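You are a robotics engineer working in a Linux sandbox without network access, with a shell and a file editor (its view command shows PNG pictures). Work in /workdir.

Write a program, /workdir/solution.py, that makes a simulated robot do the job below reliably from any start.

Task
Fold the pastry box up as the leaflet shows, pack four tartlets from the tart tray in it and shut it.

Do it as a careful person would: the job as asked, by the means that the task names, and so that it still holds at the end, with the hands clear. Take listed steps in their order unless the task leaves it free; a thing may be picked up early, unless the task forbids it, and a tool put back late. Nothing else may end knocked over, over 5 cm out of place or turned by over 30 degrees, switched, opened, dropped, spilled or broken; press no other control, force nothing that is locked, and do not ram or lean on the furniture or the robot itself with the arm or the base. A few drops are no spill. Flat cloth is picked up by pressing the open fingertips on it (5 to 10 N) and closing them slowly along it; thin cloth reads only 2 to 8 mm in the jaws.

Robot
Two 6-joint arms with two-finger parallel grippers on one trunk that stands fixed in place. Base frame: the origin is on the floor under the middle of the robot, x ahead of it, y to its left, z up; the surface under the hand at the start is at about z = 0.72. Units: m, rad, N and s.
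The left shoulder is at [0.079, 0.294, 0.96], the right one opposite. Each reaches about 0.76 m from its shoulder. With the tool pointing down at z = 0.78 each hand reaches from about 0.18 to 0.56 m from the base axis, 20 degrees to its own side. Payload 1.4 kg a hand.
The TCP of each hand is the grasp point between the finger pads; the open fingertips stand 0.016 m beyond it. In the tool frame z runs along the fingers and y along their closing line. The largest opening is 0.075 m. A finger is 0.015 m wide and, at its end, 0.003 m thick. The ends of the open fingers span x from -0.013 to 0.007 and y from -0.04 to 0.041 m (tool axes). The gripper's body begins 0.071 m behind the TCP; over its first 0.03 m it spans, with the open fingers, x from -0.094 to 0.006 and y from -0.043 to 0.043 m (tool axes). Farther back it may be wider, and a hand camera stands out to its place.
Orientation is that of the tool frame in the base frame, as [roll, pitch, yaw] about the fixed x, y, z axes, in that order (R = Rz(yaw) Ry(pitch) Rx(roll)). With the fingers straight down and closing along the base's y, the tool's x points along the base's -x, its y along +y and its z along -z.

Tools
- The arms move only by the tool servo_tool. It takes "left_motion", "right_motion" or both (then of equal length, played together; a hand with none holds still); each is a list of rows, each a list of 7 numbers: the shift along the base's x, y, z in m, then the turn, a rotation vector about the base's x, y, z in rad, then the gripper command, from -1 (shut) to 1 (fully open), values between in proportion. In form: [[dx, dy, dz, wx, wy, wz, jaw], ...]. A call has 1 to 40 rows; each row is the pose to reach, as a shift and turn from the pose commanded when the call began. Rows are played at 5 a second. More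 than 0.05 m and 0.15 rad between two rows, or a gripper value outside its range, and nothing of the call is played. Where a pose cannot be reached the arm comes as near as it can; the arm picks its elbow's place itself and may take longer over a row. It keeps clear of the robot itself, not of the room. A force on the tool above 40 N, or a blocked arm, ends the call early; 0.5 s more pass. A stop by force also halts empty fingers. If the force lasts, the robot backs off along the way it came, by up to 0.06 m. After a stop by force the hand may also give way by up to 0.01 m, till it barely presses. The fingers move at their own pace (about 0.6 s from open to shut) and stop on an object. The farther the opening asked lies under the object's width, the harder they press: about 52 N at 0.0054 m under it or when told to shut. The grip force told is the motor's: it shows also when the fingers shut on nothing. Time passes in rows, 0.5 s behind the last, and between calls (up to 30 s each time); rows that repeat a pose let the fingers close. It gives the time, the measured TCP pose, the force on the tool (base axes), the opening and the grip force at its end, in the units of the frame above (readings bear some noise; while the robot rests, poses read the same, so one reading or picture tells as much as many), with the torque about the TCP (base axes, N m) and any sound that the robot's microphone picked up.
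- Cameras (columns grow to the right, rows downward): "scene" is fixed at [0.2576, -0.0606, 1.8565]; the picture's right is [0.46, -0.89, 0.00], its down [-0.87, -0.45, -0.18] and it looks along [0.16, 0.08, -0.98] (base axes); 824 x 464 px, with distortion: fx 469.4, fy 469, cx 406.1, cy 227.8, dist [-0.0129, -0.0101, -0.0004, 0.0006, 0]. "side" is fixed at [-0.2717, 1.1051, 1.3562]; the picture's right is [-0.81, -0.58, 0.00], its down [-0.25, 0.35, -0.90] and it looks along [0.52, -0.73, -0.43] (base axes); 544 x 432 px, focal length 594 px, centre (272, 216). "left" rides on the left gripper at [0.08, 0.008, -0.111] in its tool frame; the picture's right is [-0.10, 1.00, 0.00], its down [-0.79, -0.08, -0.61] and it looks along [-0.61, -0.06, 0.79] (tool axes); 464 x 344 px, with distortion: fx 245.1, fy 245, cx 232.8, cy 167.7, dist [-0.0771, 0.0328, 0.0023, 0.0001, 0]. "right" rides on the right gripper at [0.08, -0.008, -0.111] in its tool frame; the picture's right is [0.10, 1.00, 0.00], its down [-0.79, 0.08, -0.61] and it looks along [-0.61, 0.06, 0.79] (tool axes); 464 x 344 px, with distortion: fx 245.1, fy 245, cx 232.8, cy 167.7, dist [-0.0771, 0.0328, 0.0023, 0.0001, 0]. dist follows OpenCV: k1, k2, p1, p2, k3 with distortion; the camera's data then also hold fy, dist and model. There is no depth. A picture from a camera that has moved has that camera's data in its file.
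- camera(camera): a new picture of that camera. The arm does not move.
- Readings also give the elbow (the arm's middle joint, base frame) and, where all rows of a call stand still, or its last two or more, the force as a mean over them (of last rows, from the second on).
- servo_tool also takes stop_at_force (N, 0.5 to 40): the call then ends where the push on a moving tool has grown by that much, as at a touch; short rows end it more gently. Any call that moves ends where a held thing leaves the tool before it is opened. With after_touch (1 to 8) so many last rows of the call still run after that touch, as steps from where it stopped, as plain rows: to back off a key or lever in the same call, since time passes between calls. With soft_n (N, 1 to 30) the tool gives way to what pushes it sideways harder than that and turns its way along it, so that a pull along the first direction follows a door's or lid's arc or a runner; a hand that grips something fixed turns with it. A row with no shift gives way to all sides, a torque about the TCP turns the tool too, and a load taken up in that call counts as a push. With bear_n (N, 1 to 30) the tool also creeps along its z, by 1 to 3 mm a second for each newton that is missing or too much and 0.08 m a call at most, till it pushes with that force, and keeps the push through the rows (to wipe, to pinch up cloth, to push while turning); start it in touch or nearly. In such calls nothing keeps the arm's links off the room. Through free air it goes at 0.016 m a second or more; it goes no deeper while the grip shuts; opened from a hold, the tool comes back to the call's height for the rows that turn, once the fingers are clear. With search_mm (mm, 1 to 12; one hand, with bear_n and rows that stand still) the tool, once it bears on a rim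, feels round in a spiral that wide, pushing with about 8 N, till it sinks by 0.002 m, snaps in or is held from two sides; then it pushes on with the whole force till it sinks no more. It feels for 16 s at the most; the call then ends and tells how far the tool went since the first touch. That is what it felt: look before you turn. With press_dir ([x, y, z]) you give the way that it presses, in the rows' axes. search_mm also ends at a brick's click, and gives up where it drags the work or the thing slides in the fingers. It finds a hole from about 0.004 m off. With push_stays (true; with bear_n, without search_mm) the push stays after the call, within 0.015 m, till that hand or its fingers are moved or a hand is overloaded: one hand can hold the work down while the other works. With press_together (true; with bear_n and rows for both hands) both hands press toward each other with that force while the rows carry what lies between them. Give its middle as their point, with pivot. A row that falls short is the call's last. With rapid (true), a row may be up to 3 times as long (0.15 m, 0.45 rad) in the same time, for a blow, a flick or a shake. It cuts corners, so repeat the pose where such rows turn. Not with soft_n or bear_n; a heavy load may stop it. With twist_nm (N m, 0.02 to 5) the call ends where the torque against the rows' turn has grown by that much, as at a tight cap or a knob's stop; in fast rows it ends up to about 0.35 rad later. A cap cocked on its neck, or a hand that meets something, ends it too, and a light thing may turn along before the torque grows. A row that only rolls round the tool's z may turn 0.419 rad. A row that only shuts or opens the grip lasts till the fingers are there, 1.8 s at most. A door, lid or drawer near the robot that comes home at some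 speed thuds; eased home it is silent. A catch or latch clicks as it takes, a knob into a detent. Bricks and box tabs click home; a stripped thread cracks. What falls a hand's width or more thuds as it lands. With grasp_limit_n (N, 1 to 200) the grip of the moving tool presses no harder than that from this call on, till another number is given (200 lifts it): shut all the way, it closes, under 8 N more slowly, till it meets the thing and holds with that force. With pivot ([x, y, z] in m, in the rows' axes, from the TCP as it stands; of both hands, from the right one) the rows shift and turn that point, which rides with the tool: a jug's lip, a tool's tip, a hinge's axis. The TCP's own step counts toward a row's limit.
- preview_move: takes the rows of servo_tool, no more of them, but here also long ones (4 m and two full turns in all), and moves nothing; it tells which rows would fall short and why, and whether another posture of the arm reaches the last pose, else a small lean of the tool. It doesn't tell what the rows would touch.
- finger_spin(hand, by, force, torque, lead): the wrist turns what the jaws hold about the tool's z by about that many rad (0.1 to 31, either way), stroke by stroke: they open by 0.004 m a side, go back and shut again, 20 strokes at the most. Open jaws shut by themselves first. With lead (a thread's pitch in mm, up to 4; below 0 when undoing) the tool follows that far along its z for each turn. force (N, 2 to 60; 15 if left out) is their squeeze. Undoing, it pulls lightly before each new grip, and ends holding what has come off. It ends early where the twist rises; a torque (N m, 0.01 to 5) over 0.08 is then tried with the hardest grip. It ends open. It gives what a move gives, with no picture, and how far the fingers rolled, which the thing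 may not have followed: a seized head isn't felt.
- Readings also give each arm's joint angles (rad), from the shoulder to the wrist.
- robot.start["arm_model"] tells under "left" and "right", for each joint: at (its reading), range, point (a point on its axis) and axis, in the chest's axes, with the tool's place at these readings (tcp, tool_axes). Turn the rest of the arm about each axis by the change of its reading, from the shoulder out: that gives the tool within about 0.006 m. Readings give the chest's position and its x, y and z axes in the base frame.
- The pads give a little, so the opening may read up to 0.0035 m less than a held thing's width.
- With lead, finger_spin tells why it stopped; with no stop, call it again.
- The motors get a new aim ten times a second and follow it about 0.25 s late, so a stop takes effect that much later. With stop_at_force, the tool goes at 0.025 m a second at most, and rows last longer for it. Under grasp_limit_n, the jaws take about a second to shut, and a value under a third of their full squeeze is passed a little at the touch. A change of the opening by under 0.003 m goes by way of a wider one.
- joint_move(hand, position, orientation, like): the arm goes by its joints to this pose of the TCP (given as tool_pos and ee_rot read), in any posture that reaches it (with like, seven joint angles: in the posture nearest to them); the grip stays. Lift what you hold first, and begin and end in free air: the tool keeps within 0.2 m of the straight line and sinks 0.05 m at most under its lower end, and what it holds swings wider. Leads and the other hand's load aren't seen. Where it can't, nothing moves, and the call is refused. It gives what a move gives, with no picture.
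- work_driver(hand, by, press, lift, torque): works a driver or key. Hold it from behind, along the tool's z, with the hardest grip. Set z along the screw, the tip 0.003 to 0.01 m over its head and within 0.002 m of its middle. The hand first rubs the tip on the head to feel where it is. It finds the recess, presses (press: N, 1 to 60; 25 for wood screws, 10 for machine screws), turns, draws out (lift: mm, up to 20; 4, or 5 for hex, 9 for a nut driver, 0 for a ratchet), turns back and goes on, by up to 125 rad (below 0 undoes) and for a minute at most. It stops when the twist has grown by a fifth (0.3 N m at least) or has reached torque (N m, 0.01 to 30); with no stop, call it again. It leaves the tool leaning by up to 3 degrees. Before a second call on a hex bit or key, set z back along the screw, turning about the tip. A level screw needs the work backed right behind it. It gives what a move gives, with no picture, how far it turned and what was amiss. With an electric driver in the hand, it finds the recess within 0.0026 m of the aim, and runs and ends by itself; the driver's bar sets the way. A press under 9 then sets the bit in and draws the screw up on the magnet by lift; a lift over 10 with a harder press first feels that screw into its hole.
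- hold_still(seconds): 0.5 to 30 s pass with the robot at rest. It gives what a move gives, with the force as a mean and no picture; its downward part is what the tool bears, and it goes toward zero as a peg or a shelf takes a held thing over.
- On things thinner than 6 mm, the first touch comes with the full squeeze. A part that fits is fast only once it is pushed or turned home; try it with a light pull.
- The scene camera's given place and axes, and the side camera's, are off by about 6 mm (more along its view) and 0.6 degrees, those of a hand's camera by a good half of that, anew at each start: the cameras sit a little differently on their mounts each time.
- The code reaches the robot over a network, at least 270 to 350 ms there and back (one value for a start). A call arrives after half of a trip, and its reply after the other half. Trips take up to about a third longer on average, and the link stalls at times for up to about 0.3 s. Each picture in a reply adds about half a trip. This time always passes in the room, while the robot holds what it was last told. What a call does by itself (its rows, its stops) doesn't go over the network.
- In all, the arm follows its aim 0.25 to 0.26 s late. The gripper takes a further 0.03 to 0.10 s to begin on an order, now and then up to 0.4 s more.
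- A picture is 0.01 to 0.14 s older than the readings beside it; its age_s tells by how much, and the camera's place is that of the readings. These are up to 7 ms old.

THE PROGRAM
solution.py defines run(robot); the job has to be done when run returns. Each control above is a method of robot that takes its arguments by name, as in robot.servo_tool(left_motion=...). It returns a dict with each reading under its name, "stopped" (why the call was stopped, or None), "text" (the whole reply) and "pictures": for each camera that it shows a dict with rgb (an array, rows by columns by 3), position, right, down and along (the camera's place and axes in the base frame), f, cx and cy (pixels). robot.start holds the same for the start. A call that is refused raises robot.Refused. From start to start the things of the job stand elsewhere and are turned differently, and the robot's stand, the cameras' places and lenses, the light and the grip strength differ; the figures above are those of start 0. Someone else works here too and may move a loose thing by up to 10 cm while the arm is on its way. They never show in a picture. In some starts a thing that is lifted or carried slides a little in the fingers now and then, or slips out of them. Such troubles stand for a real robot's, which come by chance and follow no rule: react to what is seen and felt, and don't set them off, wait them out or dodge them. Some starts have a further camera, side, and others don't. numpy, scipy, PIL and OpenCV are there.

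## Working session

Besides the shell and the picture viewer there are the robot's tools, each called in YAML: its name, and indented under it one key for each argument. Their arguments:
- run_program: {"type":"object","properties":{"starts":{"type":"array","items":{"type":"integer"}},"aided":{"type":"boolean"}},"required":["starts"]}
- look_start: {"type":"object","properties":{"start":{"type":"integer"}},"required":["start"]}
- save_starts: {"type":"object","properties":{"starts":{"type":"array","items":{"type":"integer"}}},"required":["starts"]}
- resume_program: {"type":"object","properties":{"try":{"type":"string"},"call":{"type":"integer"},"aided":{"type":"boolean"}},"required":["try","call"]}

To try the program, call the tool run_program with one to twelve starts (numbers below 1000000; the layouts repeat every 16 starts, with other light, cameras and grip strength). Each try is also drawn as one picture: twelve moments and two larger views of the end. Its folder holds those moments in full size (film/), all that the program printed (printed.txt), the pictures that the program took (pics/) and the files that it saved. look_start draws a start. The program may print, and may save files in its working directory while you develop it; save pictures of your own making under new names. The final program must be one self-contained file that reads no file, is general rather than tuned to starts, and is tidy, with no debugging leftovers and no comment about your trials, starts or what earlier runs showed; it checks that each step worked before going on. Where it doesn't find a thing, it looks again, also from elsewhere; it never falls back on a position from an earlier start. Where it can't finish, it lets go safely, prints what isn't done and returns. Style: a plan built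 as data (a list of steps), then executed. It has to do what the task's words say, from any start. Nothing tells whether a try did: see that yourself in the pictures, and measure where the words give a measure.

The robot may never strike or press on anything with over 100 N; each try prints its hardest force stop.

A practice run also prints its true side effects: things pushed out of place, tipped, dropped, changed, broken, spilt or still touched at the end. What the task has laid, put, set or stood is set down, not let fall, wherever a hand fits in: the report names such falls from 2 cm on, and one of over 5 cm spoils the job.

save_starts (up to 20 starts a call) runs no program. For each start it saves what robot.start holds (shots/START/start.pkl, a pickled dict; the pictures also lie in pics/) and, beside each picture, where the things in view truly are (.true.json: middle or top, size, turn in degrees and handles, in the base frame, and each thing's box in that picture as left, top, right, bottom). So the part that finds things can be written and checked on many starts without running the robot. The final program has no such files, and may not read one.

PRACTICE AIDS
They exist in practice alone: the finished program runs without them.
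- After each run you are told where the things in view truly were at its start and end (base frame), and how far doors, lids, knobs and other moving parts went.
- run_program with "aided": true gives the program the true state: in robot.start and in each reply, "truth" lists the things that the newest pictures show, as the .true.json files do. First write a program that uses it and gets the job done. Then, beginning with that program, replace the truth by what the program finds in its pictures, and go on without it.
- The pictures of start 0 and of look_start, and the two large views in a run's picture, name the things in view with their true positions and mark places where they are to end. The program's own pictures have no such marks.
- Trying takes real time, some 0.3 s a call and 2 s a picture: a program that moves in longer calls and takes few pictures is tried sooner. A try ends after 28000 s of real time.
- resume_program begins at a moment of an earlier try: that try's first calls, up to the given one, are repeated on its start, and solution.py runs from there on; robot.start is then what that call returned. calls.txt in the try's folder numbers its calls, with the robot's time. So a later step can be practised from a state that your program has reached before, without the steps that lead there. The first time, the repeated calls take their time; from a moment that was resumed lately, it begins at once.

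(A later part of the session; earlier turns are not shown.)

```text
truly, at the end (base frame, m): pastry box middle [0.369, 0.06, 0.721], turned 3.0 degrees; tartlet middle [0.397, 0.103, 0.732], turned 129.0 degrees; pastry box inside top [0.369, 0.062, 0.723], turned 3.0 degrees; tartlet middle [0.335, 0.097, 0.732], turned 146.0 degrees; tartlet middle [0.405, 0.036, 0.732], turned -159.0 degrees; tartlet middle [0.339, 0.034, 0.732], turned -142.0 degrees; pump valve middle [0.37, -0.607, 0.73], turned -90.0 degrees; hopper lid middle [0.46, -0.507, 0.736], turned -90.0 degrees; dishcloth middle [0.415, 0.652, 0.725]; seal ring middle [0.445, -0.607, 0.724], turned -90.0 degrees; seal ring middle [0.445, -0.682, 0.724], turned -90.0 degrees; pump barrel middle [0.53, -0.607, 0.755], turned -90.0 degrees; push bar middle [0.352, -0.85, 0.732], turned -90.0 degrees; piston middle [0.605, -0.607, 0.769], turned -90.0 degrees; pastry box left back ear middle [0.305, 0.141, 0.739], turned to 89.3 degrees (shut 90.0, open 0.0); pastry box back wall middle [0.365, 0.148, 0.74], turned to 86.1 degrees (shut 90.0, open 0.0)
truly, parts that move: pastry box left back ear turns from 90 (shut) to 0 (open) degrees: 0 at the start, -5.6 to 153.6 on the way, 89.3 at the end; pastry box left side turns from 90 (shut) to 0 (open) degrees: 0 at the start, -0.8 to 138 on the way, 91.8 at the end; pastry box back wall turns from 90 (shut) to 0 (open) degrees: -0 at the start, -3.8 to 90.7 on the way, 86.1 at the end; pastry box left lid wing turns from 90 (shut) to 0 (open) degrees: 0 at the start, 0 to 148.5 on the way, 87.8 at the end; pastry box lid turns from 90 (shut) to 0 (open) degrees: 0 at the start, -2.3 to 96.2 on the way, 96.2 at the end; pastry box left front ear turns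 from 90 (shut) to 0 (open) degrees: 0 at the start, -5.2 to 144.5 on the way, 89.5 at the end; pastry box right back ear turns from 90 (shut) to 0 (open) degrees: 0 at the start, -27.6 to 153.8 on the way, 89.3 at the end; pastry box front wall turns from 90 (shut) to 0 (open) degrees: -0 at the start, -0 to 93.9 on the way, 89.2 at the end

start 91: the program ran to its end; ended at 1248 s after 540 calls; force stops 0; side effects: none; picture: runs/105_start91/film.png
truly, at the start (base frame, m): pastry box middle [0.33, 0.072, 0.721], turned 11.0 degrees; tartlet middle [0.473, -0.216, 0.733], turned 132.0 degrees; pastry box inside top [0.329, 0.074, 0.723], turned 11.0 degrees; tartlet middle [0.423, -0.273, 0.733], turned 155.0 degrees; tartlet middle [0.31, -0.375, 0.733], turned -159.0 degrees; tartlet middle [0.361, -0.318, 0.733], turned 178.0 degrees; pastry box left side middle [0.231, 0.053, 0.721], turned to 0.0 degrees (shut 90.0, open 0.0); tart tray middle [0.392, -0.296, 0.724], turned 132.0 degrees; pastry box left front ear middle [0.251, -0.051, 0.721], turned to 0.0 degrees (shut 90.0, open 0.0); pastry box front wall middle [0.349, -0.031, 0.721], turned to -0.0 degrees (shut 90.0, open 0.0); pastry box wall top middle [0.353, -0.053, 0.721], turned to 0.0 degrees (shut 90.0, open 0.0); pastry box left back ear middle [0.212, 0.156, 0.721], turned to 0.0 degrees (shut 90.0, open 0.0); pastry box inner wall middle [0.357, -0.074, 0.721], turned to 0.0 degrees (shut 90.0, open 0.0); pastry box back wall middle [0.31, 0.175, 0.721], turned to -0.0 degrees (shut 90.0, open 0.0); pastry box right side middle [0.428, 0.091, 0.721], turned to 0.0 degrees (shut 90.0, open 0.0); pastry box right front ear middle [0.447, -0.014, 0.721], turned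 to 0.0 degrees (shut 90.0, open 0.0)
truly, at the end (base frame, m): pastry box middle [0.385, 0.062, 0.721], turned -1.0 degrees; tartlet middle [0.419, 0.1, 0.732], turned 155.0 degrees; pastry box inside top [0.385, 0.064, 0.723], turned -1.0 degrees; tartlet middle [0.352, 0.102, 0.732], turned 175.0 degrees; tartlet middle [0.42, 0.034, 0.732], turned -136.0 degrees; tartlet middle [0.352, 0.034, 0.732], turned -95.0 degrees; pump valve middle [0.27, -0.607, 0.73], turned -90.0 degrees; hopper lid middle [0.36, -0.507, 0.736], turned -90.0 degrees; seal ring middle [0.345, -0.607, 0.724], turned -90.0 degrees; dishcloth middle [0.315, 0.652, 0.725]; pump barrel middle [0.43, -0.607, 0.755], turned -90.0 degrees; seal ring middle [0.345, -0.682, 0.724], turned -90.0 degrees; piston middle [0.505, -0.607, 0.769], turned -90.0 degrees; tart tray middle [0.392, -0.296, 0.724], turned 132.0 degrees; piston middle [0.505, -0.682, 0.769], turned -90.0 degrees; push bar middle [0.252, -0.85, 0.732], turned -90.0 degrees
truly, parts that move: pastry box left side turns from 90 (shut) to 0 (open) degrees: 0 at the start, -0.5 to 140 on the way, 89.6 at the end; pastry box left front ear turns from 90 (shut) to 0 (open) degrees: 0 at the start, -8.3 to 153.3 on the way, 89.5 at the end; pastry box front wall turns from 90 (shut) to 0 (open) degrees: -0 at the start, -0 to 91 on the way, 89.3 at the end; pastry box wall top turns from 90 (shut) to 0 (open) degrees: 0 at the start, 0 to 98.7 on the way, 81.2 at the end; pastry box left back ear turns from 90 (shut) to 0 (open) degrees: 0 at the start, -10.5 to 161.6 on the way, 89.7 at the end; pastry box inner wall turns from 90 (shut) to 0 (open) degrees: 0 at the start, 0 to 111 on the way, 97.5 at the end; pastry box back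 wall turns from 90 (shut) to 0 (open) degrees: -0 at the start, -5.6 to 90.7 on the way, 86.2 at the end; pastry box right side turns from 90 (shut) to 0 (open) degrees: 0 at the start, -1.6 to 145 on the way, 90.9 at the end

start 92: the program ran to its end; ended at 1238 s after 536 calls; force stops 0; side effects: none; picture: runs/105_start92/film.png
truly, at the start (base frame, m): pastry box middle [0.453, 0.164, 0.721], turned -11.0 degrees; tartlet middle [0.394, -0.118, 0.733], turned -97.0 degrees; pastry box inside top [0.453, 0.165, 0.723], turned -11.0 degrees; tartlet middle [0.622, -0.139, 0.733], turned -28.0 degrees; tartlet middle [0.545, -0.137, 0.733], turned -51.0 degrees; tartlet middle [0.471, -0.12, 0.733], turned -74.0 degrees; pastry box left front ear middle [0.334, 0.079, 0.721], turned to 0.0 degrees (shut 90.0, open 0.0); tart tray middle [0.508, -0.129, 0.724], turned -97.0 degrees; pastry box left side middle [0.354, 0.183, 0.721], turned to 0.0 degrees (shut 90.0, open 0.0); pastry box inner wall middle [0.423, 0.018, 0.721], turned to 0.0 degrees (shut 90.0, open 0.0); pastry box front wall middle [0.432, 0.06, 0.721], turned to -0.0 degrees (shut 90.0, open 0.0); pastry box wall top middle [0.428, 0.039, 0.721], turned to 0.0 degrees (shut 90.0, open 0.0); pastry box left back ear middle [0.375, 0.286, 0.721], turned to 0.0 degrees (shut 90.0, open 0.0); hopper lid middle [0.41, -0.407, 0.736], turned -90.0 degrees; pastry box back wall middle [0.473, 0.267, 0.721], turned to -0.0 degrees (shut 90.0, open 0.0); pastry box right front ear middle [0.53, 0.04, 0.721], turned to 0.0 degrees (shut 90.0, open 0.0)
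truly, at the end (base frame, m): pastry box middle [0.379, 0.056, 0.721], turned 3.0 degrees; tartlet middle [0.416, 0.098, 0.732], turned 5.0 degrees; pastry box inside top [0.379, 0.058, 0.723], turned 3.0 degrees; tartlet middle [0.349, 0.091, 0.732], turned -30.0 degrees; tartlet middle [0.414, 0.029, 0.732], turned 36.0 degrees; tartlet middle [0.35, 0.025, 0.732], turned -76.0 degrees; pump valve middle [0.32, -0.507, 0.73], turned -90.0 degrees; seal ring middle [0.395, -0.507, 0.724], turned -90.0 degrees; seal ring middle [0.395, -0.582, 0.724], turned -90.0 degrees; hopper lid middle [0.41, -0.407, 0.736], turned -90.0 degrees; pump barrel middle [0.48, -0.507, 0.755], turned -90.0 degrees; push bar middle [0.302, -0.75, 0.732], turned -90.0 degrees; dishcloth middle [0.365, 0.752, 0.725]; piston middle [0.555, -0.507, 0.769], turned -90.0 degrees; piston middle [0.555, -0.582, 0.769], turned -90.0 degrees; jam filler base middle [0.459, -0.75, 0.753], turned -90.0 degrees
truly, parts that move: pastry box left front ear turns from 90 (shut) to 0 (open) degrees: 0 at the start, -5.9 to 151.5 on the way, 89.4 at the end; pastry box left side turns from 90 (shut) to 0 (open) degrees: 0 at the start, -0.3 to 138.5 on the way, 89.5 at the end; pastry box inner wall turns from 90 (shut) to 0 (open) degrees: 0 at the start, -3.1 to 110.5 on the way, 94.9 at the end; pastry box front wall turns from 90 (shut) to 0 (open) degrees: -0 at the start, -0 to 92.4 on the way, 89.2 at the end; pastry box wall top turns from 90 (shut) to 0 (open) degrees: 0 at the start, 0 to 112.1 on the way, 83.9 at the end; pastry box left back ear turns from 90 (shut) to 0 (open) degrees: 0 at the start, -6.7 to 155.1 on the way, 90.1 at the end; pastry box back wall turns from 90 (shut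) to 0 (open) degrees: -0 at the start, -3.4 to 90.7 on the way, 86.3 at the end; pastry box right front ear turns from 90 (shut) to 0 (open) degrees: 0 at the start, -27.7 to 147.7 on the way, 89.5 at the end

start 93: the program ran to its end; ended at 1023 s after 486 calls; force stops 0; side effects: none; picture: runs/105_start93/film.png
truly, at the start (base frame, m): pastry box middle [0.431, 0.116, 0.721], turned -174.0 degrees; tartlet middle [0.642, -0.248, 0.733], turned -40.0 degrees; pastry box inside top [0.431, 0.114, 0.723], turned -174.0 degrees; tartlet middle [0.49, -0.259, 0.733], turned -86.0 degrees; tartlet middle [0.717, -0.235, 0.733], turned -17.0 degrees; tartlet middle [0.566, -0.246, 0.733], turned -63.0 degrees; pastry box right side middle [0.332, 0.106, 0.721], turned to 0.0 degrees (shut 90.0, open 0.0); pastry box right back ear middle [0.342, 0.002, 0.721], turned to 0.0 degrees (shut 90.0, open 0.0); pastry box back wall middle [0.442, 0.011, 0.721], turned to -0.0 degrees (shut 90.0, open 0.0); pastry box right front ear middle [0.321, 0.211, 0.721], turned to 0.0 degrees (shut 90.0, open 0.0); pastry box right lid wing middle [0.362, -0.1, 0.721], turned to 0.0 degrees (shut 90.0, open 0.0); pastry box front wall middle [0.421, 0.221, 0.721], turned to -0.0 degrees (shut 90.0, open 0.0); pump valve middle [0.32, -0.607, 0.73], turned -90.0 degrees; pastry box lid middle [0.452, -0.088, 0.721], turned to 0.0 degrees (shut 90.0, open 0.0); pastry box wall top middle [0.418, 0.242, 0.721], turned to 0.0 degrees (shut 90.0, open 0.0); pastry box left side middle [0.531, 0.126, 0.721], turned to 0.0 degrees (shut 90.0, open 0.0)
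truly, at the end (base frame, m): pastry box middle [0.39, 0.168, 0.722], turned -13.0 degrees; tartlet middle [0.642, -0.248, 0.733], turned -40.0 degrees; pastry box inside top [0.39, 0.169, 0.723], turned -13.0 degrees; tartlet middle [0.49, -0.259, 0.733], turned -86.0 degrees; tartlet middle [0.717, -0.235, 0.733], turned -17.0 degrees; tartlet middle [0.566, -0.246, 0.733], turned -63.0 degrees; pump valve middle [0.32, -0.607, 0.73], turned -90.0 degrees; hopper lid middle [0.41, -0.507, 0.736], turned -90.0 degrees; seal ring middle [0.395, -0.607, 0.724], turned -90.0 degrees; pastry box left lid wing middle [0.35, 0.391, 0.722], turned to 0.2 degrees (shut 90.0, open 0.0); dishcloth middle [0.365, 0.652, 0.725]; seal ring middle [0.395, -0.682, 0.724], turned -90.0 degrees; pump barrel middle [0.48, -0.607, 0.755], turned -90.0 degrees; pastry box lid flap middle [0.46, 0.46, 0.721], turned to 0.0 degrees (shut 90.0, open 0.0); pastry box lid middle [0.438, 0.367, 0.722], turned to 0.5 degrees (shut 90.0, open 0.0); pastry box left back ear middle [0.348, 0.266, 0.743], turned to 82.6 degrees (shut 90.0, open 0.0)
truly, parts that move: pastry box right side turns from 90 (shut) to 0 (open) degrees: 0 at the start, -2 to 112.9 on the way, 66.1 at the end; pastry box right back ear turns from 90 (shut) to 0 (open) degrees: 0 at the start, 0 to 135.6 on the way, 71.3 at the end; pastry box back wall turns from 90 (shut) to 0 (open) degrees: -0 at the start, -17.4 to 1.3 on the way, -0.6 at the end; pastry box right front ear turns from 90 (shut) to 0 (open) degrees: 0 at the start, -1.5 to 143 on the way, 80.7 at the end; pastry box right lid wing turns from 90 (shut) to 0 (open) degrees: 0 at the start, 0 to 1.3 on the way, 1.2 at the end; pastry box front wall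 turns from 90 (shut) to 0 (open) degrees: -0 at the start, -0 to 101.3 on the way, 51.4 at the end; pastry box lid turns from 90 (shut) to 0 (open) degrees: 0 at the start, -0.4 to 1.7 on the way, 0.5 at the end; pastry box wall top turns from 90 (shut) to 0 (open) degrees: 0 at the start, 0 to 97.3 on the way, 56.4 at the end
Could not roll the inner wall over the ears and lock it: the tabs did not click. Not done: roll the inner wall over the ears and lock it; raise the back wall; raise the lid; fold the right wing in; fold the left wing in; fold the lid's flap in; bring the box to the tray; pack four tartlets; shut the lid.

start 94: the program ran to its end; ended at 1232 s after 537 calls; force stops 0; side effects: none; picture: runs/105_start94/film.png
truly, at the start (base frame, m): pastry box middle [0.455, 0.301, 0.721], turned 19.0 degrees; tartlet middle [0.521, -0.086, 0.733], turned -94.0 degrees; pastry box inside top [0.454, 0.303, 0.723], turned 19.0 degrees; tartlet middle [0.657, -0.154, 0.733], turned -48.0 degrees; tartlet middle [0.586, -0.127, 0.733], turned -71.0 degrees; tartlet middle [0.45, -0.059, 0.733], turned -117.0 degrees; pump valve middle [0.37, -0.457, 0.73], turned -90.0 degrees; seal ring middle [0.445, -0.457, 0.724], turned -90.0 degrees; seal ring middle [0.445, -0.532, 0.724], turned -90.0 degrees; pump barrel middle [0.53, -0.457, 0.755], turned -90.0 degrees; pastry box left front ear middle [0.395, 0.168, 0.721], turned to 0.0 degrees (shut 90.0, open 0.0); hopper lid middle [0.46, -0.357, 0.736], turned -90.0 degrees; pastry box left side middle [0.36, 0.269, 0.721], turned to 0.0 degrees (shut 90.0, open 0.0); push bar middle [0.352, -0.7, 0.732], turned -90.0 degrees; piston middle [0.605, -0.457, 0.769], turned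 -90.0 degrees; piston middle [0.605, -0.532, 0.769], turned -90.0 degrees
truly, at the end (base frame, m): pastry box middle [0.359, 0.098, 0.721], turned 0.0 degrees; tartlet middle [0.394, 0.135, 0.732], turned -7.0 degrees; pastry box inside top [0.359, 0.1, 0.723], turned 0.0 degrees; tartlet middle [0.327, 0.136, 0.732], turned -56.0 degrees; tartlet middle [0.39, 0.067, 0.732], turned -69.0 degrees; tartlet middle [0.328, 0.068, 0.732], turned -107.0 degrees; pump valve middle [0.37, -0.457, 0.73], turned -90.0 degrees; seal ring middle [0.445, -0.532, 0.724], turned -90.0 degrees; push bar middle [0.352, -0.7, 0.732], turned -90.0 degrees; seal ring middle [0.445, -0.457, 0.724], turned -90.0 degrees; hopper lid middle [0.46, -0.357, 0.736], turned -90.0 degrees; pump barrel middle [0.53, -0.457, 0.755], turned -90.0 degrees; jam filler base middle [0.509, -0.7, 0.753], turned -90.0 degrees; dishcloth middle [0.415, 0.802, 0.725]; pastry box left back ear middle [0.298, 0.181, 0.74], turned to 89.8 degrees (shut 90.0, open 0.0); pastry box back wall middle [0.359, 0.186, 0.74], turned to 86.4 degrees (shut 90.0, open 0.0)
truly, parts that move: pastry box left front ear turns from 90 (shut) to 0 (open) degrees: 0 at the start, -3.6 to 144.7 on the way, 89.4 at the end; pastry box left side turns from 90 (shut) to 0 (open) degrees: 0 at the start, -0.6 to 137 on the way, 89.5 at the end; pastry box left lid wing turns from 90 (shut) to 0 (open) degrees: 0 at the start, 0 to 148.7 on the way, 88.6 at the end; pastry box lid flap turns from 90 (shut) to 0 (open) degrees: 0 at the start, -3.3 to 111.5 on the way, 83.3 at the end; pastry box lid turns from 90 (shut) to 0 (open) degrees: 0 at the start, -3.2 to 95.9 on the way, 95.9 at the end; pastry box left back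 ear turns from 90 (shut) to 0 (open) degrees: 0 at the start, -3.6 to 165.3 on the way, 89.8 at the end; pastry box back wall turns from 90 (shut) to 0 (open) degrees: -0 at the start, -3 to 90.7 on the way, 86.4 at the end; pastry box right lid wing turns from 90 (shut) to 0 (open) degrees: 0 at the start, -0.7 to 149.7 on the way, 89 at the end

start 95: the program ran to its end; ended at 1346 s after 595 calls; force stops 0; side effects: none; picture: runs/105_start95/film.png
truly, at the start (base frame, m): pastry box middle [0.449, 0.165, 0.721], turned -23.0 degrees; tartlet middle [0.537, -0.273, 0.733], turned -54.0 degrees; pastry box inside top [0.45, 0.166, 0.723], turned -23.0 degrees; tartlet middle [0.464, -0.252, 0.733], turned -77.0 degrees; tartlet middle [0.387, -0.247, 0.733], turned -100.0 degrees; tartlet middle [0.613, -0.278, 0.733], turned -31.0 degrees; pump valve middle [0.37, -0.607, 0.73], turned -90.0 degrees; seal ring middle [0.445, -0.607, 0.724], turned -90.0 degrees; pastry box left front ear middle [0.316, 0.105, 0.721], turned to 0.0 degrees (shut 90.0, open 0.0); seal ring middle [0.445, -0.682, 0.724], turned -90.0 degrees; hopper lid middle [0.46, -0.507, 0.736], turned -90.0 degrees; pastry box inner wall middle [0.392, 0.027, 0.721], turned to 0.0 degrees (shut 90.0, open 0.0); pastry box wall top middle [0.4, 0.047, 0.721], turned to 0.0 degrees (shut 90.0, open 0.0); pastry box front wall middle [0.409, 0.067, 0.721], turned to -0.0 degrees (shut 90.0, open 0.0); pump barrel middle [0.53, -0.607, 0.755], turned -90.0 degrees; pastry box left side middle [0.357, 0.203, 0.721], turned to 0.0 degrees (shut 90.0, open 0.0)
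truly, at the end (base frame, m): pastry box middle [0.377, 0.051, 0.721], turned -1.0 degrees; tartlet middle [0.414, 0.09, 0.732], turned 0.0 degrees; pastry box inside top [0.377, 0.053, 0.723], turned -1.0 degrees; tartlet middle [0.351, 0.092, 0.732], turned -34.0 degrees; tartlet middle [0.409, 0.02, 0.732], turned 49.0 degrees; tartlet middle [0.344, 0.021, 0.732], turned -75.0 degrees; pump valve middle [0.37, -0.607, 0.73], turned -90.0 degrees; dishcloth middle [0.415, 0.652, 0.725]; hopper lid middle [0.46, -0.507, 0.736], turned -90.0 degrees; seal ring middle [0.445, -0.607, 0.724], turned -90.0 degrees; seal ring middle [0.445, -0.682, 0.724], turned -90.0 degrees; pump barrel middle [0.53, -0.607, 0.755], turned -90.0 degrees; push bar middle [0.352, -0.85, 0.732], turned -90.0 degrees; pastry box left lid wing middle [0.3, 0.124, 0.828], turned to 87.8 degrees (shut 90.0, open 0.0); pastry box lid middle [0.377, 0.137, 0.83], turned to 52.9 degrees (shut 90.0, open 0.0); cocoa bowl middle [0.432, 0.84, 0.747], turned -90.0 degrees
truly, parts that move: pastry box left front ear turns from 90 (shut) to 0 (open) degrees: 0 at the start, -4.9 to 149 on the way, 89.4 at the end; pastry box inner wall turns from 90 (shut) to 0 (open) degrees: 0 at the start, 0 to 110.9 on the way, 95.8 at the end; pastry box wall top turns from 90 (shut) to 0 (open) degrees: 0 at the start, 0 to 101.9 on the way, 83 at the end; pastry box front wall turns from 90 (shut) to 0 (open) degrees: -0 at the start, -0 to 92.9 on the way, 89.2 at the end; pastry box left side turns from 90 (shut) to 0 (open) degrees: 0 at the start, -0.5 to 137.9 on the way, 88.4 at the end; pastry box left lid wing turns from 90 (shut) to 0 (open) degrees: 0 at the start, 0 to 149.1 on the way, 87.8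 at the end; pastry box left back ear turns from 90 (shut) to 0 (open) degrees: 0 at the start, -5.3 to 155.7 on the way, 85.4 at the end; pastry box lid turns from 90 (shut) to 0 (open) degrees: 0 at the start, -4.6 to 86.9 on the way, 52.9 at the end
Could not shut the lid: the box is not to be seen. Not done: shut the lid.
```

```bash
cd /workdir; grep '!!' runs/105_start*/all.txt | grep -v 'heard: click' | cut -c10-190; python3 t25.py 105; echo; sed -n '/== step 16/,$p' runs/105_start80/all.txt | sed -E 's/ +/ /g; s/ (RBE|LBE|RFE|LFE|RS|LS|FW|WT|IW)-?[0-9]+//g' | cut -c1-220 | head -24
```

```text
start80/all.txt:  !! 86 stopped in row 7 (left hand): the held thing left the tool; the commanded pose is now the 
start80/all.txt:  !! reach left hand out of reach, approached as far as the arm can: row 11 (row 11: the arm would meet the robot's body; short by 0.021 m and 0.0 rad)
start80/all.txt:  !! reach left hand out of reach, approached as far as the arm can: row 1 (row 1: the arm would meet the robot's body; short by 0.022 m and 0.0 rad)
start80/all.txt:  !! reach left hand out of reach, approached as far as the arm can: row 2 (row 2: the arm would meet the robot's body; short by 0.009 m and 0.017 rad)
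start80/all.txt:  !! reach left hand out of reach, approached as far as the arm can: row 1 (row 1: the arm would meet the robot's body; short by 0.021 m and 0.0 rad)
start80/all.txt:  !! reach left hand out of reach, approached as far as the arm can: row 2 (row 2: the arm would meet the robot's body; short by 0.009 m and 0.017 rad)
start80/all.txt:  !! reach left hand out of reach, approached as far as the arm can: row 1 (row 1: the arm would meet the robot's body; short by 0.023 m and 0.0 rad)
start80/all.txt:  !! 316 fold the left wing in failed: the left hand did not get to its place
start80/all.txt:  !! reach left hand out of reach, approached as far as the arm can: row 11 (row 11: the arm would meet the robot's body; short by 0.016 m and 0.0 rad)
start80/all.txt:  !! reach left hand out of reach, approached as far as the arm can: row 1 (row 1: the arm would meet the robot's body; short by 0.02 m and 0.0 rad)
start80/all.txt:  !! reach left hand out of reach, approached as far as the arm can: row 2 (row 2: the arm would meet the robot's body; short by 0.004 m and 0.0 rad)
start80/all.txt:  !! reach left hand out of reach, approached as far as the arm can: row 1 (row 1: the arm would meet the robot's body; short by 0.02 m and 0.0 rad)
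start80/all.txt:  !! reach left hand out of reach, approached as far as the arm can: row 2 (row 2: the arm would meet the robot's body; short by 0.004 m and 0.0 rad)
start80/all.txt:  !! reach left hand out of reach, approached as far as the arm can: row 1 (row 1: the arm would meet the robot's body; short by 0.02 m and 0.0 rad)
start80/all.txt:  !! 348 fold the left wing in failed: the left hand did not get to its place
start80/all.txt:  !! reach left hand out of reach, approached as far as the arm can: row 11 (row 11: the arm would meet the robot's body; short by 0.02 m and 0.0 rad)
start80/all.txt:  !! reach left hand out of reach, approached as far as the arm can: row 1 (row 1: the arm would meet the robot's body; short by 0.021 m and 0.0 rad)
start80/all.txt:  !! reach left hand out of reach, approached as far as the arm can: row 2 (row 2: the arm would meet the robot's body; short by 0.005 m and 0.0 rad)
start80/all.txt:  !! reach left hand out of reach, approached as far as the arm can: row 1 (row 1: the arm would meet the robot's body; short by 0.022 m and 0.0 rad)
start80/all.txt:  !! reach left hand out of reach, approached as far as the arm can: row 3 (row 3: the arm would meet the robot's body; short by 0.04 m and 0.0 rad)
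start80/all.txt:  !! reach left hand out of reach, approached as far as the arm can: row 1 (row 1: the arm would meet the robot's body; short by 0.021 m and 0.0 rad)
start80/all.txt:  !! 380 fold the left wing in failed: the left hand did not get to its place
start80/all.txt:  !! reach left hand out of reach, approached as far as the arm can: row 11 (row 11: the arm would meet the robot's body; short by 0.022 m and 0.0 rad)
start80/all.txt:  !! reach left hand out of reach, approached as far as the arm can: row 1 (row 1: the arm would meet the robot's body; short by 0.023 m and 0.0 rad)
start80/all.txt:  !! reach left hand out of reach, approached as far as the arm can: row 2 (row 2: the arm would meet the robot's body; short by 0.009 m and 0.0 rad)
start80/all.txt:  !! reach left hand out of reach, approached as far as the arm can: row 1 (row 1: the arm would meet the robot's body; short by 0.023 m and 0.0 rad)
start80/all.txt:  !! reach left hand out of reach, approached as far as the arm can: row 2 (row 2: the arm would meet the robot's body; short by 0.009 m and 0.0 rad)
start80/all.txt:  !! reach left hand out of reach, approached as far as the arm can: row 1 (row 1: the arm would meet the robot's body; short by 0.023 m and 0.0 rad)
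start80/all.txt:  !! 412 fold the left wing in failed: the left hand did not get to its place
start81/all.txt:  !! tray moved 3 -9
start84/all.txt:  !! 62 raise the right side failed: the box is not where it was
start84/all.txt:  !! 83 stopped in row 10 (left hand): the held thing left the tool; the commanded pose is now the
start84/all.txt:  !! 261 stopped in row 4 (right hand): the held thing left the tool; the commanded pose is now the
start86/all.txt:  !! 251 stopped in row 4 (right hand): the held thing left the tool; the commanded pose is now the
start88/all.txt:  !! 241 stopped in row 4 (right hand): the held thing left the tool; the commanded pose is now the
start88/all.txt:  !! 243 stopped in row 4 (right hand): the held thing left the tool; the commanded pose is now the
start88/all.txt:  !! 244 stopped in row 5 (right hand): the held thing left the tool; the commanded pose is now the
start89/all.txt:  !! reach left hand out of reach, approached as far as the arm can: row 9 (row 9: joint 6 at its end (1 is at the shoulder); short by 0.004 m and 0.052 rad)
start89/all.txt:  !! reach left hand out of reach, approached as far as the arm can: row 1 (row 1: joint 6 at its end (1 is at the shoulder); short by 0.007 m and 0.07 rad)
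start89/all.txt:  !! 526 shut the lid failed: the fold did not stay
start91/all.txt:  !! reach left hand out of reach, approached as far as the arm can: row 11 (row 11: the arm would meet the robot's body; short by 0.023 m and 0.0 rad)
start91/all.txt:  !! reach left hand out of reach, approached as far as the arm can: row 1 (row 1: the arm would meet the robot's body; short by 0.024 m and 0.0 rad)
start91/all.txt:  !! reach left hand out of reach, approached as far as the arm can: row 2 (row 2: the arm would meet the robot's body; short by 0.011 m and 0.017 rad)
start91/all.txt:  !! reach left hand out of reach, approached as far as the arm can: row 1 (row 1: the arm would meet the robot's body; short by 0.023 m and 0.0 rad)
start91/all.txt:  !! reach left hand out of reach, approached as far as the arm can: row 2 (row 2: the arm would meet the robot's body; short by 0.01 m and 0.017 rad)
start91/all.txt:  !! reach left hand out of reach, approached as far as the arm can: row 1 (row 1: the arm would meet the robot's body; short by 0.023 m and 0.0 rad)
start91/all.txt:  !! 335 fold the left wing in failed: the left hand did not get to its place
start92/all.txt:  !! reach left hand out of reach, approached as far as the arm can: row 9 (row 9: joint 6 at its end (1 is at the shoulder); short by 0.005 m and 0.07 rad)
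start92/all.txt:  !! reach left hand out of reach, approached as far as the arm can: row 1 (row 1: joint 6 at its end (1 is at the shoulder); short by 0.004 m and 0.087 rad)
start93/all.txt:  !! 168 fold the right back ear in failed: the fold did not stay
start93/all.txt:  !! 305 roll the inner wall over the ears and lock it failed: the tabs did not click
start93/all.txt:  !! 340 roll the inner wall over the ears and lock it failed: the tabs did not click
start93/all.txt:  !! 417 roll the inner wall over the ears and lock it failed: the tabs did not click
start93/all.txt:  !! 483 roll the inner wall over the ears and lock it failed: the tabs did not click
start94/all.txt:  !! 230 stopped in row 3 (right hand): the held thing left the tool; the commanded pose is now the
start94/all.txt:  !! reach left hand out of reach, approached as far as the arm can: row 6 (row 6: the arm would meet the robot's body; short by 0.01 m and 0.0 rad)
start94/all.txt:  !! reach left hand out of reach, approached as far as the arm can: row 3 (row 3: joint 6 at its end (1 is at the shoulder); short by 0.008 m and 0.0 rad)
start94/all.txt:  !! reach left hand out of reach, approached as far as the arm can: row 9 (row 9: joint 6 at its end (1 is at the shoulder); short by 0.012 m and 0.14 rad)
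start94/all.txt:  !! reach left hand out of reach, approached as far as the arm can: row 1 (row 1: joint 6 at its end (1 is at the shoulder); short by 0.006 m and 0.07 rad)
start95/all.txt:  !! 146 fold the left back ear in failed: the fold did not stay
start95/all.txt:  !! 267 stopped in row 3 (right hand): the held thing left the tool; the commanded pose is now the
start95/all.txt:  !! reach left hand out of reach, approached as far as the arm can: row 3 (row 3: joint 6 at its end (1 is at the shoulder); short by 0.009 m and 0.0 rad)
start95/all.txt:  !! 570 shut the lid failed: the fold did not stay
start95/all.txt:  !! 578 shut the lid failed: the box is not to be seen
start95/all.txt:  !! 586 shut the lid failed: the box is not to be seen
start95/all.txt:  !! 594 shut the lid failed: the box is not to be seen
105_80 WT59 IW1 FW24 | up FW51 R81 L77 | tip FW59 | e113,106 p8 OK left 125 10 0 -15 1 slack 3 pk101/8
105_81 WT61 IW1 FW20 | up FW50 R82 L81 | tip FW58 | e102,103 p11 OK left 125 20 0 -15 1 slack 5 pk105/8
105_83 WT54 IW1 FW29 | up FW51 R82 L79 | tip FW65 | e110,107 p8 OK left 125 20 0 -15 1 slack 2 pk94/7
105_84 WT61 IW1 FW25 | up FW50 R81 L82 | tip FW59 | e105,105 p11 OK left 125 20 0 -15 1 slack 2 pk105/3
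105_86 WT64 IW1 FW22 | up FW50 R83 L77 | tip FW58 | e118,106 p11 OK left 125 20 0 -15 1 slack 4 pk109/3
105_88 WT60 IW1 FW22 | up FW52 R83 L78 | tip FW60 | e118,106 p11 OK left 125 20 0 -15 1 slack 3 pk104/6
105_89 WT61 IW0 FW27 | up FW52 R81 L78 | tip FW77 | e122,120 p8 OK left 125 20 0 -15 1 slack 3 pk105/0
105_91 WT56 IW1 FW24 | up FW50 R86 L82 | tip FW57 | e96,103 p11 OK left 125 20 0 -15 1 slack 4 pk96/8
105_92 WT65 IW1 FW22 | up FW49 R82 L81 | tip FW63 | e114,105 p8 OK left 125 20 0 -15 1 slack 3 pk112/2
105_93 WT47 IW1 FW24 | up FW51 R62 L81 | tip FW63 | e139,134 p22 JAM right 110 10 -10 0 -1 slack 0 pk82/5
105_93 WT47 IW1 FW57 | up FW57 R66 L80 | tip FW58 | e90,89 p0 OK 
105_93 WT56 IW1 FW32 | up FW54 R65 L78 | tip FW63 | e134,132 p22 JAM left 125 0 0 -15 1 slack 5 pk97/8
105_93 WT56 IW1 FW51 | up FW64 R66 L80 | tip FW71 | e133,123 p22 JAM 
105_94 WT68 IW1 FW17 | up FW49 R82 L79 | tip FW58 | e117,106 p11 OK left 125 10 0 -15 1 slack 4 pk117/7
105_95 WT59 IW1 FW23 | up FW51 R84 L78 | tip FW61 | e118,106 p11 OK left 125 20 0 -15 1 slack 4 pk102/6

== step 16 fold_wing ['RW'] call 297 t729 | box -2 3 1 y-0 t0 LID3 RW89 TUCK-1 
304 holding | r -20.2 -84.5 27.7 F 2 2 9 w9.0 g22 | box 2 -0 1 y0 t0 BW41 TUCK-1 
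choose left 135 15 0 0 -98 259 135 -1 slack -1
 !! reach left hand out of reach, approached as far as the arm can: row 11 (row 11: the arm would meet the robot's body; short by 0.021 m and 0.0 rad)
 !! reach left hand out of reach, approached as far as the arm can: row 1 (row 1: the arm would meet the robot's body; short by 0.022 m and 0.0 rad)
308 short -0 -1 -46 0 -1 -0 q 64 -12 138 53 41 21 want 64 -13 138 54 40 22 | l -127.2 227.5 197.4 F -0 -0 0 w36.1 | box 2 -0 1 y0 t0 TUCK-1 
 !! reach left hand out of reach, approached as far as the arm can: row 2 (row 2: the arm would meet the robot's body; short by 0.009 m and 0.017 rad)
 !! reach left hand out of reach, approached as far as the arm can: row 1 (row 1: the arm would meet the robot's body; short by 0.021 m and 0.0 rad)
312 short -0 -1 -45 0 -1 -0 q 64 -12 138 53 41 21 want 64 -11 140 50 40 22 | l -127.5 227.2 196.9 F -0 -0 -0 w36.1 | box 2 -0 1 y0 t0 TUCK-1 
 !! reach left hand out of reach, approached as far as the arm can: row 2 (row 2: the arm would meet the robot's body; short by 0.009 m and 0.017 rad)
 !! reach left hand out of reach, approached as far as the arm can: row 1 (row 1: the arm would meet the robot's body; short by 0.023 m and 0.0 rad)
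316 short 0 -1 -45 0 -1 -0 q 64 -12 138 53 41 21 want 64 -11 140 50 40 22 | l -127.6 227.2 196.8 F -0 1 -0 w36.1 | box 2 -0 1 y0 t0 TUCK-1 
 !! 316 fold the left wing in failed: the left hand did not get to its place
320 found 0.98 scene 401 171 5 | box -4 4 1 y0 t0 LID4 RW89 TUCK-1 
choose left 0 slack 34
322 see 0.89 | box -5 3 1 y-0 t0 BW41 
choose right -25 -15 1 slack 11
325 see 0.98 | box -3 5 1 y0 t0 BW41 TUCK-1 
329 clamped | r -20.3 -83.9 30.3 F -0 -0 -0 w9.2 g22 | box -3 3 2 y0 t0 BW41 TUCK-1 
336 holding | r -21.5 -83.3 27.7 F 1 0 10 w9.2 g22 | box 0 1 1 y0 t0 BW41 TUCK-1 
choose left 135 15 0 0 -98 259 135 -1 slack -0
 !! reach left hand out of reach, approached as far as the arm can: row 11 (row 11: the arm would meet the robot's body; short by 0.016 m and 0.0 rad)
 !! reach left hand out of reach, approached as far as the arm can: row 1 (row 1: the arm would meet the robot's body; short by 0.02 m and 0.0 rad)
340 short -1 -2 -41 -0 -0 0 q 64 -10 139 52 40 23 want 64 -12 137 54 40 23 | l -126.6 229.4 191.4 F -1 -0 0 w36.3 | box -1 1 1 y0 t0 TUCK-1 
```

```bash
cd /workdir; sed -n '/== step 3/,/== step 7/p' runs/105_start93/all.txt | sed -E 's/ +/ /g' | cut -c1-170 | tail -42; echo; sed -n '/== step 20/,$p' runs/105_start95/all.txt | sed -E 's/ +/ /g; s/ (RBE|LBE|RFE|LFE|RS|LS|FW|WT|IW)-?[0-9]+//g' | cut -c1-220 | head -60
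```

```text
65 see 0.85 | box -1 5 2 y-0 t0 RBE45 
69 clamped | l 102.3 75.2 29.9 F 0 2 3 w2.1 g52 | box -1 -12 1 y-0 t0 RBE71 
74 carried | l 98.0 85.0 30.0 F -3 -0 1 w2.1 g52 | box -9 -0 1 y0 t0 RBE81 
choose left 0 slack 30
77 see 0.94 RBE=44~2 | box -5 0 2 y-1 t0 RBE45 
choose left 0 58 -1 5 slack 5
79 see 0.95 | box -5 2 2 y-0 t0 RBE45 
83 clamped | l 105.6 89.2 25.2 F -0 1 2 w1.9 g52 | box -2 -8 2 y-0 t0 RS1 RBE55 
86 turned | l 78.5 86.9 32.1 F -1 -0 2 w1.9 g52 | box 3 -16 1 y2 t0 RS57 RBE54 
choose left 31 58 -1 36 slack 7
88 again | l 89.0 89.9 28.8 F 1 1 2 w2.2 g52 | box 6 -9 1 y1 t0 RS29 RBE56 
90 turned | l 65.6 91.4 20.0 F 1 -0 0 w2.2 g52 | box 7 -8 4 y2 t2 RS85 RBE56 
choose left 0 slack 12
95 see 1.00 RS=47~2 RBE=45~3 | box -4 -1 2 y-0 t0 RS46 RBE45 
== step 4 raise_side ['RS', 'RBE'] call 96 t189 | box -4 -1 2 y-0 t0 RS46 RBE45 
choose left 90 0 slack 12
98 see 0.93 | box -5 -2 2 y-1 t0 RS46 RBE45 
102 closed | l -105.9 107.5 1.1 F -0 -1 25 w45.5 g14 | box -5 1 2 y-1 t0 RS46 RBE45 
103 rolled | l -105.6 97.6 19.2 F 2 -1 13 w39.0 g14 | box -5 1 2 y-1 t0 RS46 RBE45 LBE54 
106 see 0.92 LBE=22~3 | box -4 -1 2 y-1 t0 RS46 RBE45 LBE24 
choose left 0 58 -1 25 slack 4
108 see 0.96 | box -5 -0 2 y-0 t0 RS46 RBE45 LBE24 
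111 clamped | l -88.7 88.2 31.3 F -0 2 7 w2.1 g52 | box -1 -20 2 y-0 t0 RS46 RBE45 LBE53 
114 turned | l -66.2 89.4 28.7 F 1 0 3 w2.0 g52 | box -17 -24 1 y-5 t0 RS46 LS57 RBE45 LBE51 
choose left 31 58 -1 56 slack 11
116 again | l -78.1 87.5 32.3 F -1 1 6 w1.8 g52 | box -15 -31 1 y-2 t0 RS46 LS29 RBE45 LBE44 
118 turned | l -55.1 93.8 17.4 F -0 0 1 w1.9 g52 | box -26 -22 5 y-7 t2 RS46 LS84 RBE45 LBE50 BW1 
choose left 0 slack 41
123 see 0.96 LS=47~1 LBE=27~2 | box -4 -3 2 y-1 t0 RS46 LS45 RBE45 LBE27 
== step 5 raise_side ['LS', 'LBE'] call 124 t242 | box -4 -3 2 y-1 t0 RS46 LS45 RBE45 LBE27 
choose left 147 84 -1 15 0 slack 4
126 see 0.78 | box -5 -0 2 y-0 t0 RS46 LS45 RBE45 LBE27 
127 clamped | l 83.8 -2.4 29.2 F 0 0 5 w1.9 g52 | box -6 -1 1 y-0 t0 RS83 LS45 RBE45 LBE27 
129 turned | l 84.4 -5.8 36.3 F -1 1 6 w6.5 g52 | box 8 -4 5 y-0 t2 RS113 LS45 RFE-2 RBE34 LBE27 FW2 BW-14 
132 see 0.60 RS=92~1 RBE=-0~6 | box -20 2 2 y-1 t0 RS66 LS45 RFE-1 RBE36 LBE27 BW-2 
== step 6 bend ['RS', 14, 12] call 133 t272 | box -20 2 2 y-1 t0 RS66 LS45 RFE-1 RBE36 LBE27 BW-2 
choose right 141 76 -1 45 0 slack 3
136 see 0.86 RS=91~1 RBE=-0~6 | box -3 -3 2 y-1 t0 RS66 LS45 RFE-1 RBE36 LBE27 BW-2 
137 clamped | r -79.7 7.9 25.2 F -1 0 1 w2.1 g52 | box 6 4 3 y-1 t1 RS66 LS74 RFE-1 RBE36 LBE27 BW-2 
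139 turned | r -63.3 8.3 20.4 F -1 -1 1 w2.1 g52 | box 1 8 4 y1 t2 RS66 LS137 RFE-1 LFE-3 RBE36 LBE-3 BW-3 
143 see 0.91 RS=91~1 LS=86~1 RBE=-0~5 | box 1 -5 2 y1 t0 RS66 LS81 RFE-1 LFE-1 RBE36 LBE6 BW-1 
== step 7 bend ['LS', 14, 12] call 144 t316 | box 1 -5 2 y1 t0 RS66 LS81 RFE-1 LFE-1 RBE36 LBE6 BW-1 

== step 20 pack [4] call 514 t1194 | box 2 -1 1 y-1 t0 BW41 
choose right 180 45 0 slack 7
516 see 0.86 | box 3 -1 1 y-1 t0 BW41 
519 propped | r -0.4 -97.6 -1.9 F -2 -3 16 w0.1 g41 | box 3 -1 1 y-1 t0 BW41 
choose left 180 0 slack 17
521 see 0.77 | box 3 -0 1 y-0 t0 RW89 TUCK59 
525 pushed | l 4.3 20.4 63.1 F 1 -1 1 w0.1 g40 | r 0.6 -97.1 -2.0 F -1 -2 16 w0.1 g41 | box -1 -7 1 y-0 t0 BW91 LID68 RW89 TUCK59 
choose right 180 0 slack 7
528 see 0.94 RBE=80~1 LID=67~1 | box 2 -5 1 y-0 t0 BW91 LID68 RW89 LW88 TUCK59 
530 forked | l 5.9 22.9 63.2 F -0 0 -1 w0.1 g40 | r -1.1 -59.8 67.5 F -0 -1 1 w75.1 | box 2 -5 1 y-0 t0 BW90 LID72 RW89 TUCK59 
choose left 90 -26 0 slack 8
533 see 0.70 RBE=80~1 | box 2 -2 1 y-0 t0 BW90 LID72 LW88 TUCK59 
538 propped | l 2.5 97.6 -0.1 F -0 3 15 w69.6 | box 2 -5 1 y-0 t0 BW91 LID71 TUCK59 
539 see 0.88 RBE=80~1 LID=69~1 | box 2 -4 1 y-1 t0 BW91 LID71 TUCK59 
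540 touch -90 61 for -89 60 | r -1.5 -52.7 66.9 F -4 -5 4 w74.8 | box 2 -4 1 y-1 t0 BW90 LID71 TUCK61 
541 raw -86 52 | box 1 -4 1 y-1 t0 BW90 LID74 TUCK69 
541 aim -82 57 has -86 52 left -4 -3 3 | r -3.2 -49.8 60.2 F -1 -3 2 w74.8 | box 1 -4 1 y-1 t0 BW90 LID74 TUCK69 
542 raw -75 50 | box 1 -4 1 y-2 t0 BW90 LID72 LW88 TUCK94 
546 aim -75 54 has -74 53 left -4 -3 3 | r -2.7 -37.3 62.3 F 1 -0 0 w74.8 | box 1 -4 1 y-2 t0 BW90 LID70 LW88 TUCK93 
547 raw -71 81 | box 1 -4 1 y-1 t0 BW90 LID62 RW89 LW88 TUCK96 
550 aim -76 69 has -78 62 left -4 -3 3 | r -0.9 -40.9 59.3 F 3 1 2 w74.8 g2 | box 1 -4 1 y-2 t0 BW90 LID80 TUCK75 
551 raw -76 61 | box 1 -4 1 y-2 t0 BW90 LID80 TUCK75 
551 aim -71 61 has -76 61 left -4 -3 3 | r -1.8 -38.4 63.4 F 2 -6 4 w74.8 | box 1 -4 1 y-2 t0 BW90 LID80 TUCK75 
552 raw -76 60 | box 1 -4 1 y-2 t0 BW90 LID80 TUCK74 
556 aim -73 37 has -75 59 left -4 -3 3 | r -2.4 -39.0 67.6 F -2 -12 16 w74.8 | box 1 -4 1 y-2 t0 BW90 LID80 TUCK74 
557 raw -89 42 | box 1 -4 1 y-2 t0 BW90 LID80 TUCK75 
557 aim -83 38 has -89 42 left -4 -3 3 | r -2.6 -52.4 49.9 F 3 1 4 w74.7 | box 1 -4 1 y-2 t0 BW90 LID80 TUCK75 
558 raw -89 49 | box 1 -4 1 y-2 t0 BW90 LID86 TUCK43 
561 aim -85 49 has -87 49 left -4 -3 3 | r -1.9 -49.2 47.7 F 0 -2 4 w74.8 | box 1 -4 1 y-2 t0 BW90 LID86 TUCK41 
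562 raw -87 48 | box 1 -4 1 y-2 t0 BW90 LID86 TUCK37 
565 aim -88 45 has -87 48 left -4 -3 3 | r -1.2 -49.7 46.0 F -2 -4 8 w74.4 | box 1 -4 1 y-2 t0 BW90 LID87 TUCK32 
choose right 10 slack 25
570 see 0.94 BW=76~1 LID=63~1 TUCK=48~3 | box 1 -3 1 y-1 t0 LID65 RW89 LW88 TUCK49 
 !! 570 shut the lid failed: the fold did not stay
572 not found 0.14 scene 360 210 2 LID=63~15 | box 2 -3 1 y-1 t0 LID52 LW88 TUCK50 
choose left 0 slack 17
574 not found 0.18 left 380 86 -26 BW=76~24 LID=63~15 | box 2 -3 1 y-1 t0 BW51 LID52 RW89 LW88 TUCK50 
choose left 20 slack 22
576 not found 0.00 left 448 198 18 LID=63~15 | box 2 -3 1 y-1 t0 LID53 RW89 LW88 TUCK50 
choose left 0 slack 17
578 not found 0.00 left 184 522 -10 BW=76~24 LID=63~15 | box 2 -3 1 y-1 t0 BW53 LID53 RW89 LW88 TUCK50 
 !! 578 shut the lid failed: the box is not to be seen
580 not found 0.08 scene 380 210 30 LID=63~21 | box 2 -3 1 y-1 t0 LID53 LW88 
choose left 0 slack 17
582 not found 0.25 left 372 94 -10 BW=76~34 LID=63~21 | box 2 -3 1 y-1 t0 BW53 LID53 RW89 LW88 TUCK50 
choose left 20 slack 22
584 not found 0.00 left 448 198 18 LID=63~21 | box 2 -3 1 y-1 t0 LID53 RW89 LW88 TUCK50 
choose left 0 slack 17
586 not found 0.00 left 176 570 -6 BW=76~34 LID=63~21 | box 2 -3 1 y-1 t0 BW53 LID53 RW89 LW88 TUCK50 
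 !! 586 shut the lid failed: the box is not to be seen
588 not found 0.08 scene 380 210 30 LID=63~26 | box 2 -3 1 y-1 t0 LID53 LW88 
choose left 0 slack 17
590 not found 0.29 left 372 86 -14 BW=76~42 LID=63~26 | box 2 -3 1 y-1 t0 BW53 LID53 RW89 LW88 TUCK50 
choose left 20 slack 22
592 not found 0.00 left 448 194 18 LID=63~26 | box 2 -3 1 y-1 t0 LID53 RW89 LW88 TUCK50 
choose left 0 slack 17
594 not found 0.00 left 188 498 -10 BW=76~42 LID=63~26 | box 2 -3 1 y-1 t0 BW53 LID53 RW89 LW88 TUCK50 
 !! 594 shut the lid failed: the box is not to be seen
Could not shut the lid: the box is not to be seen. Not done: shut the lid.
```

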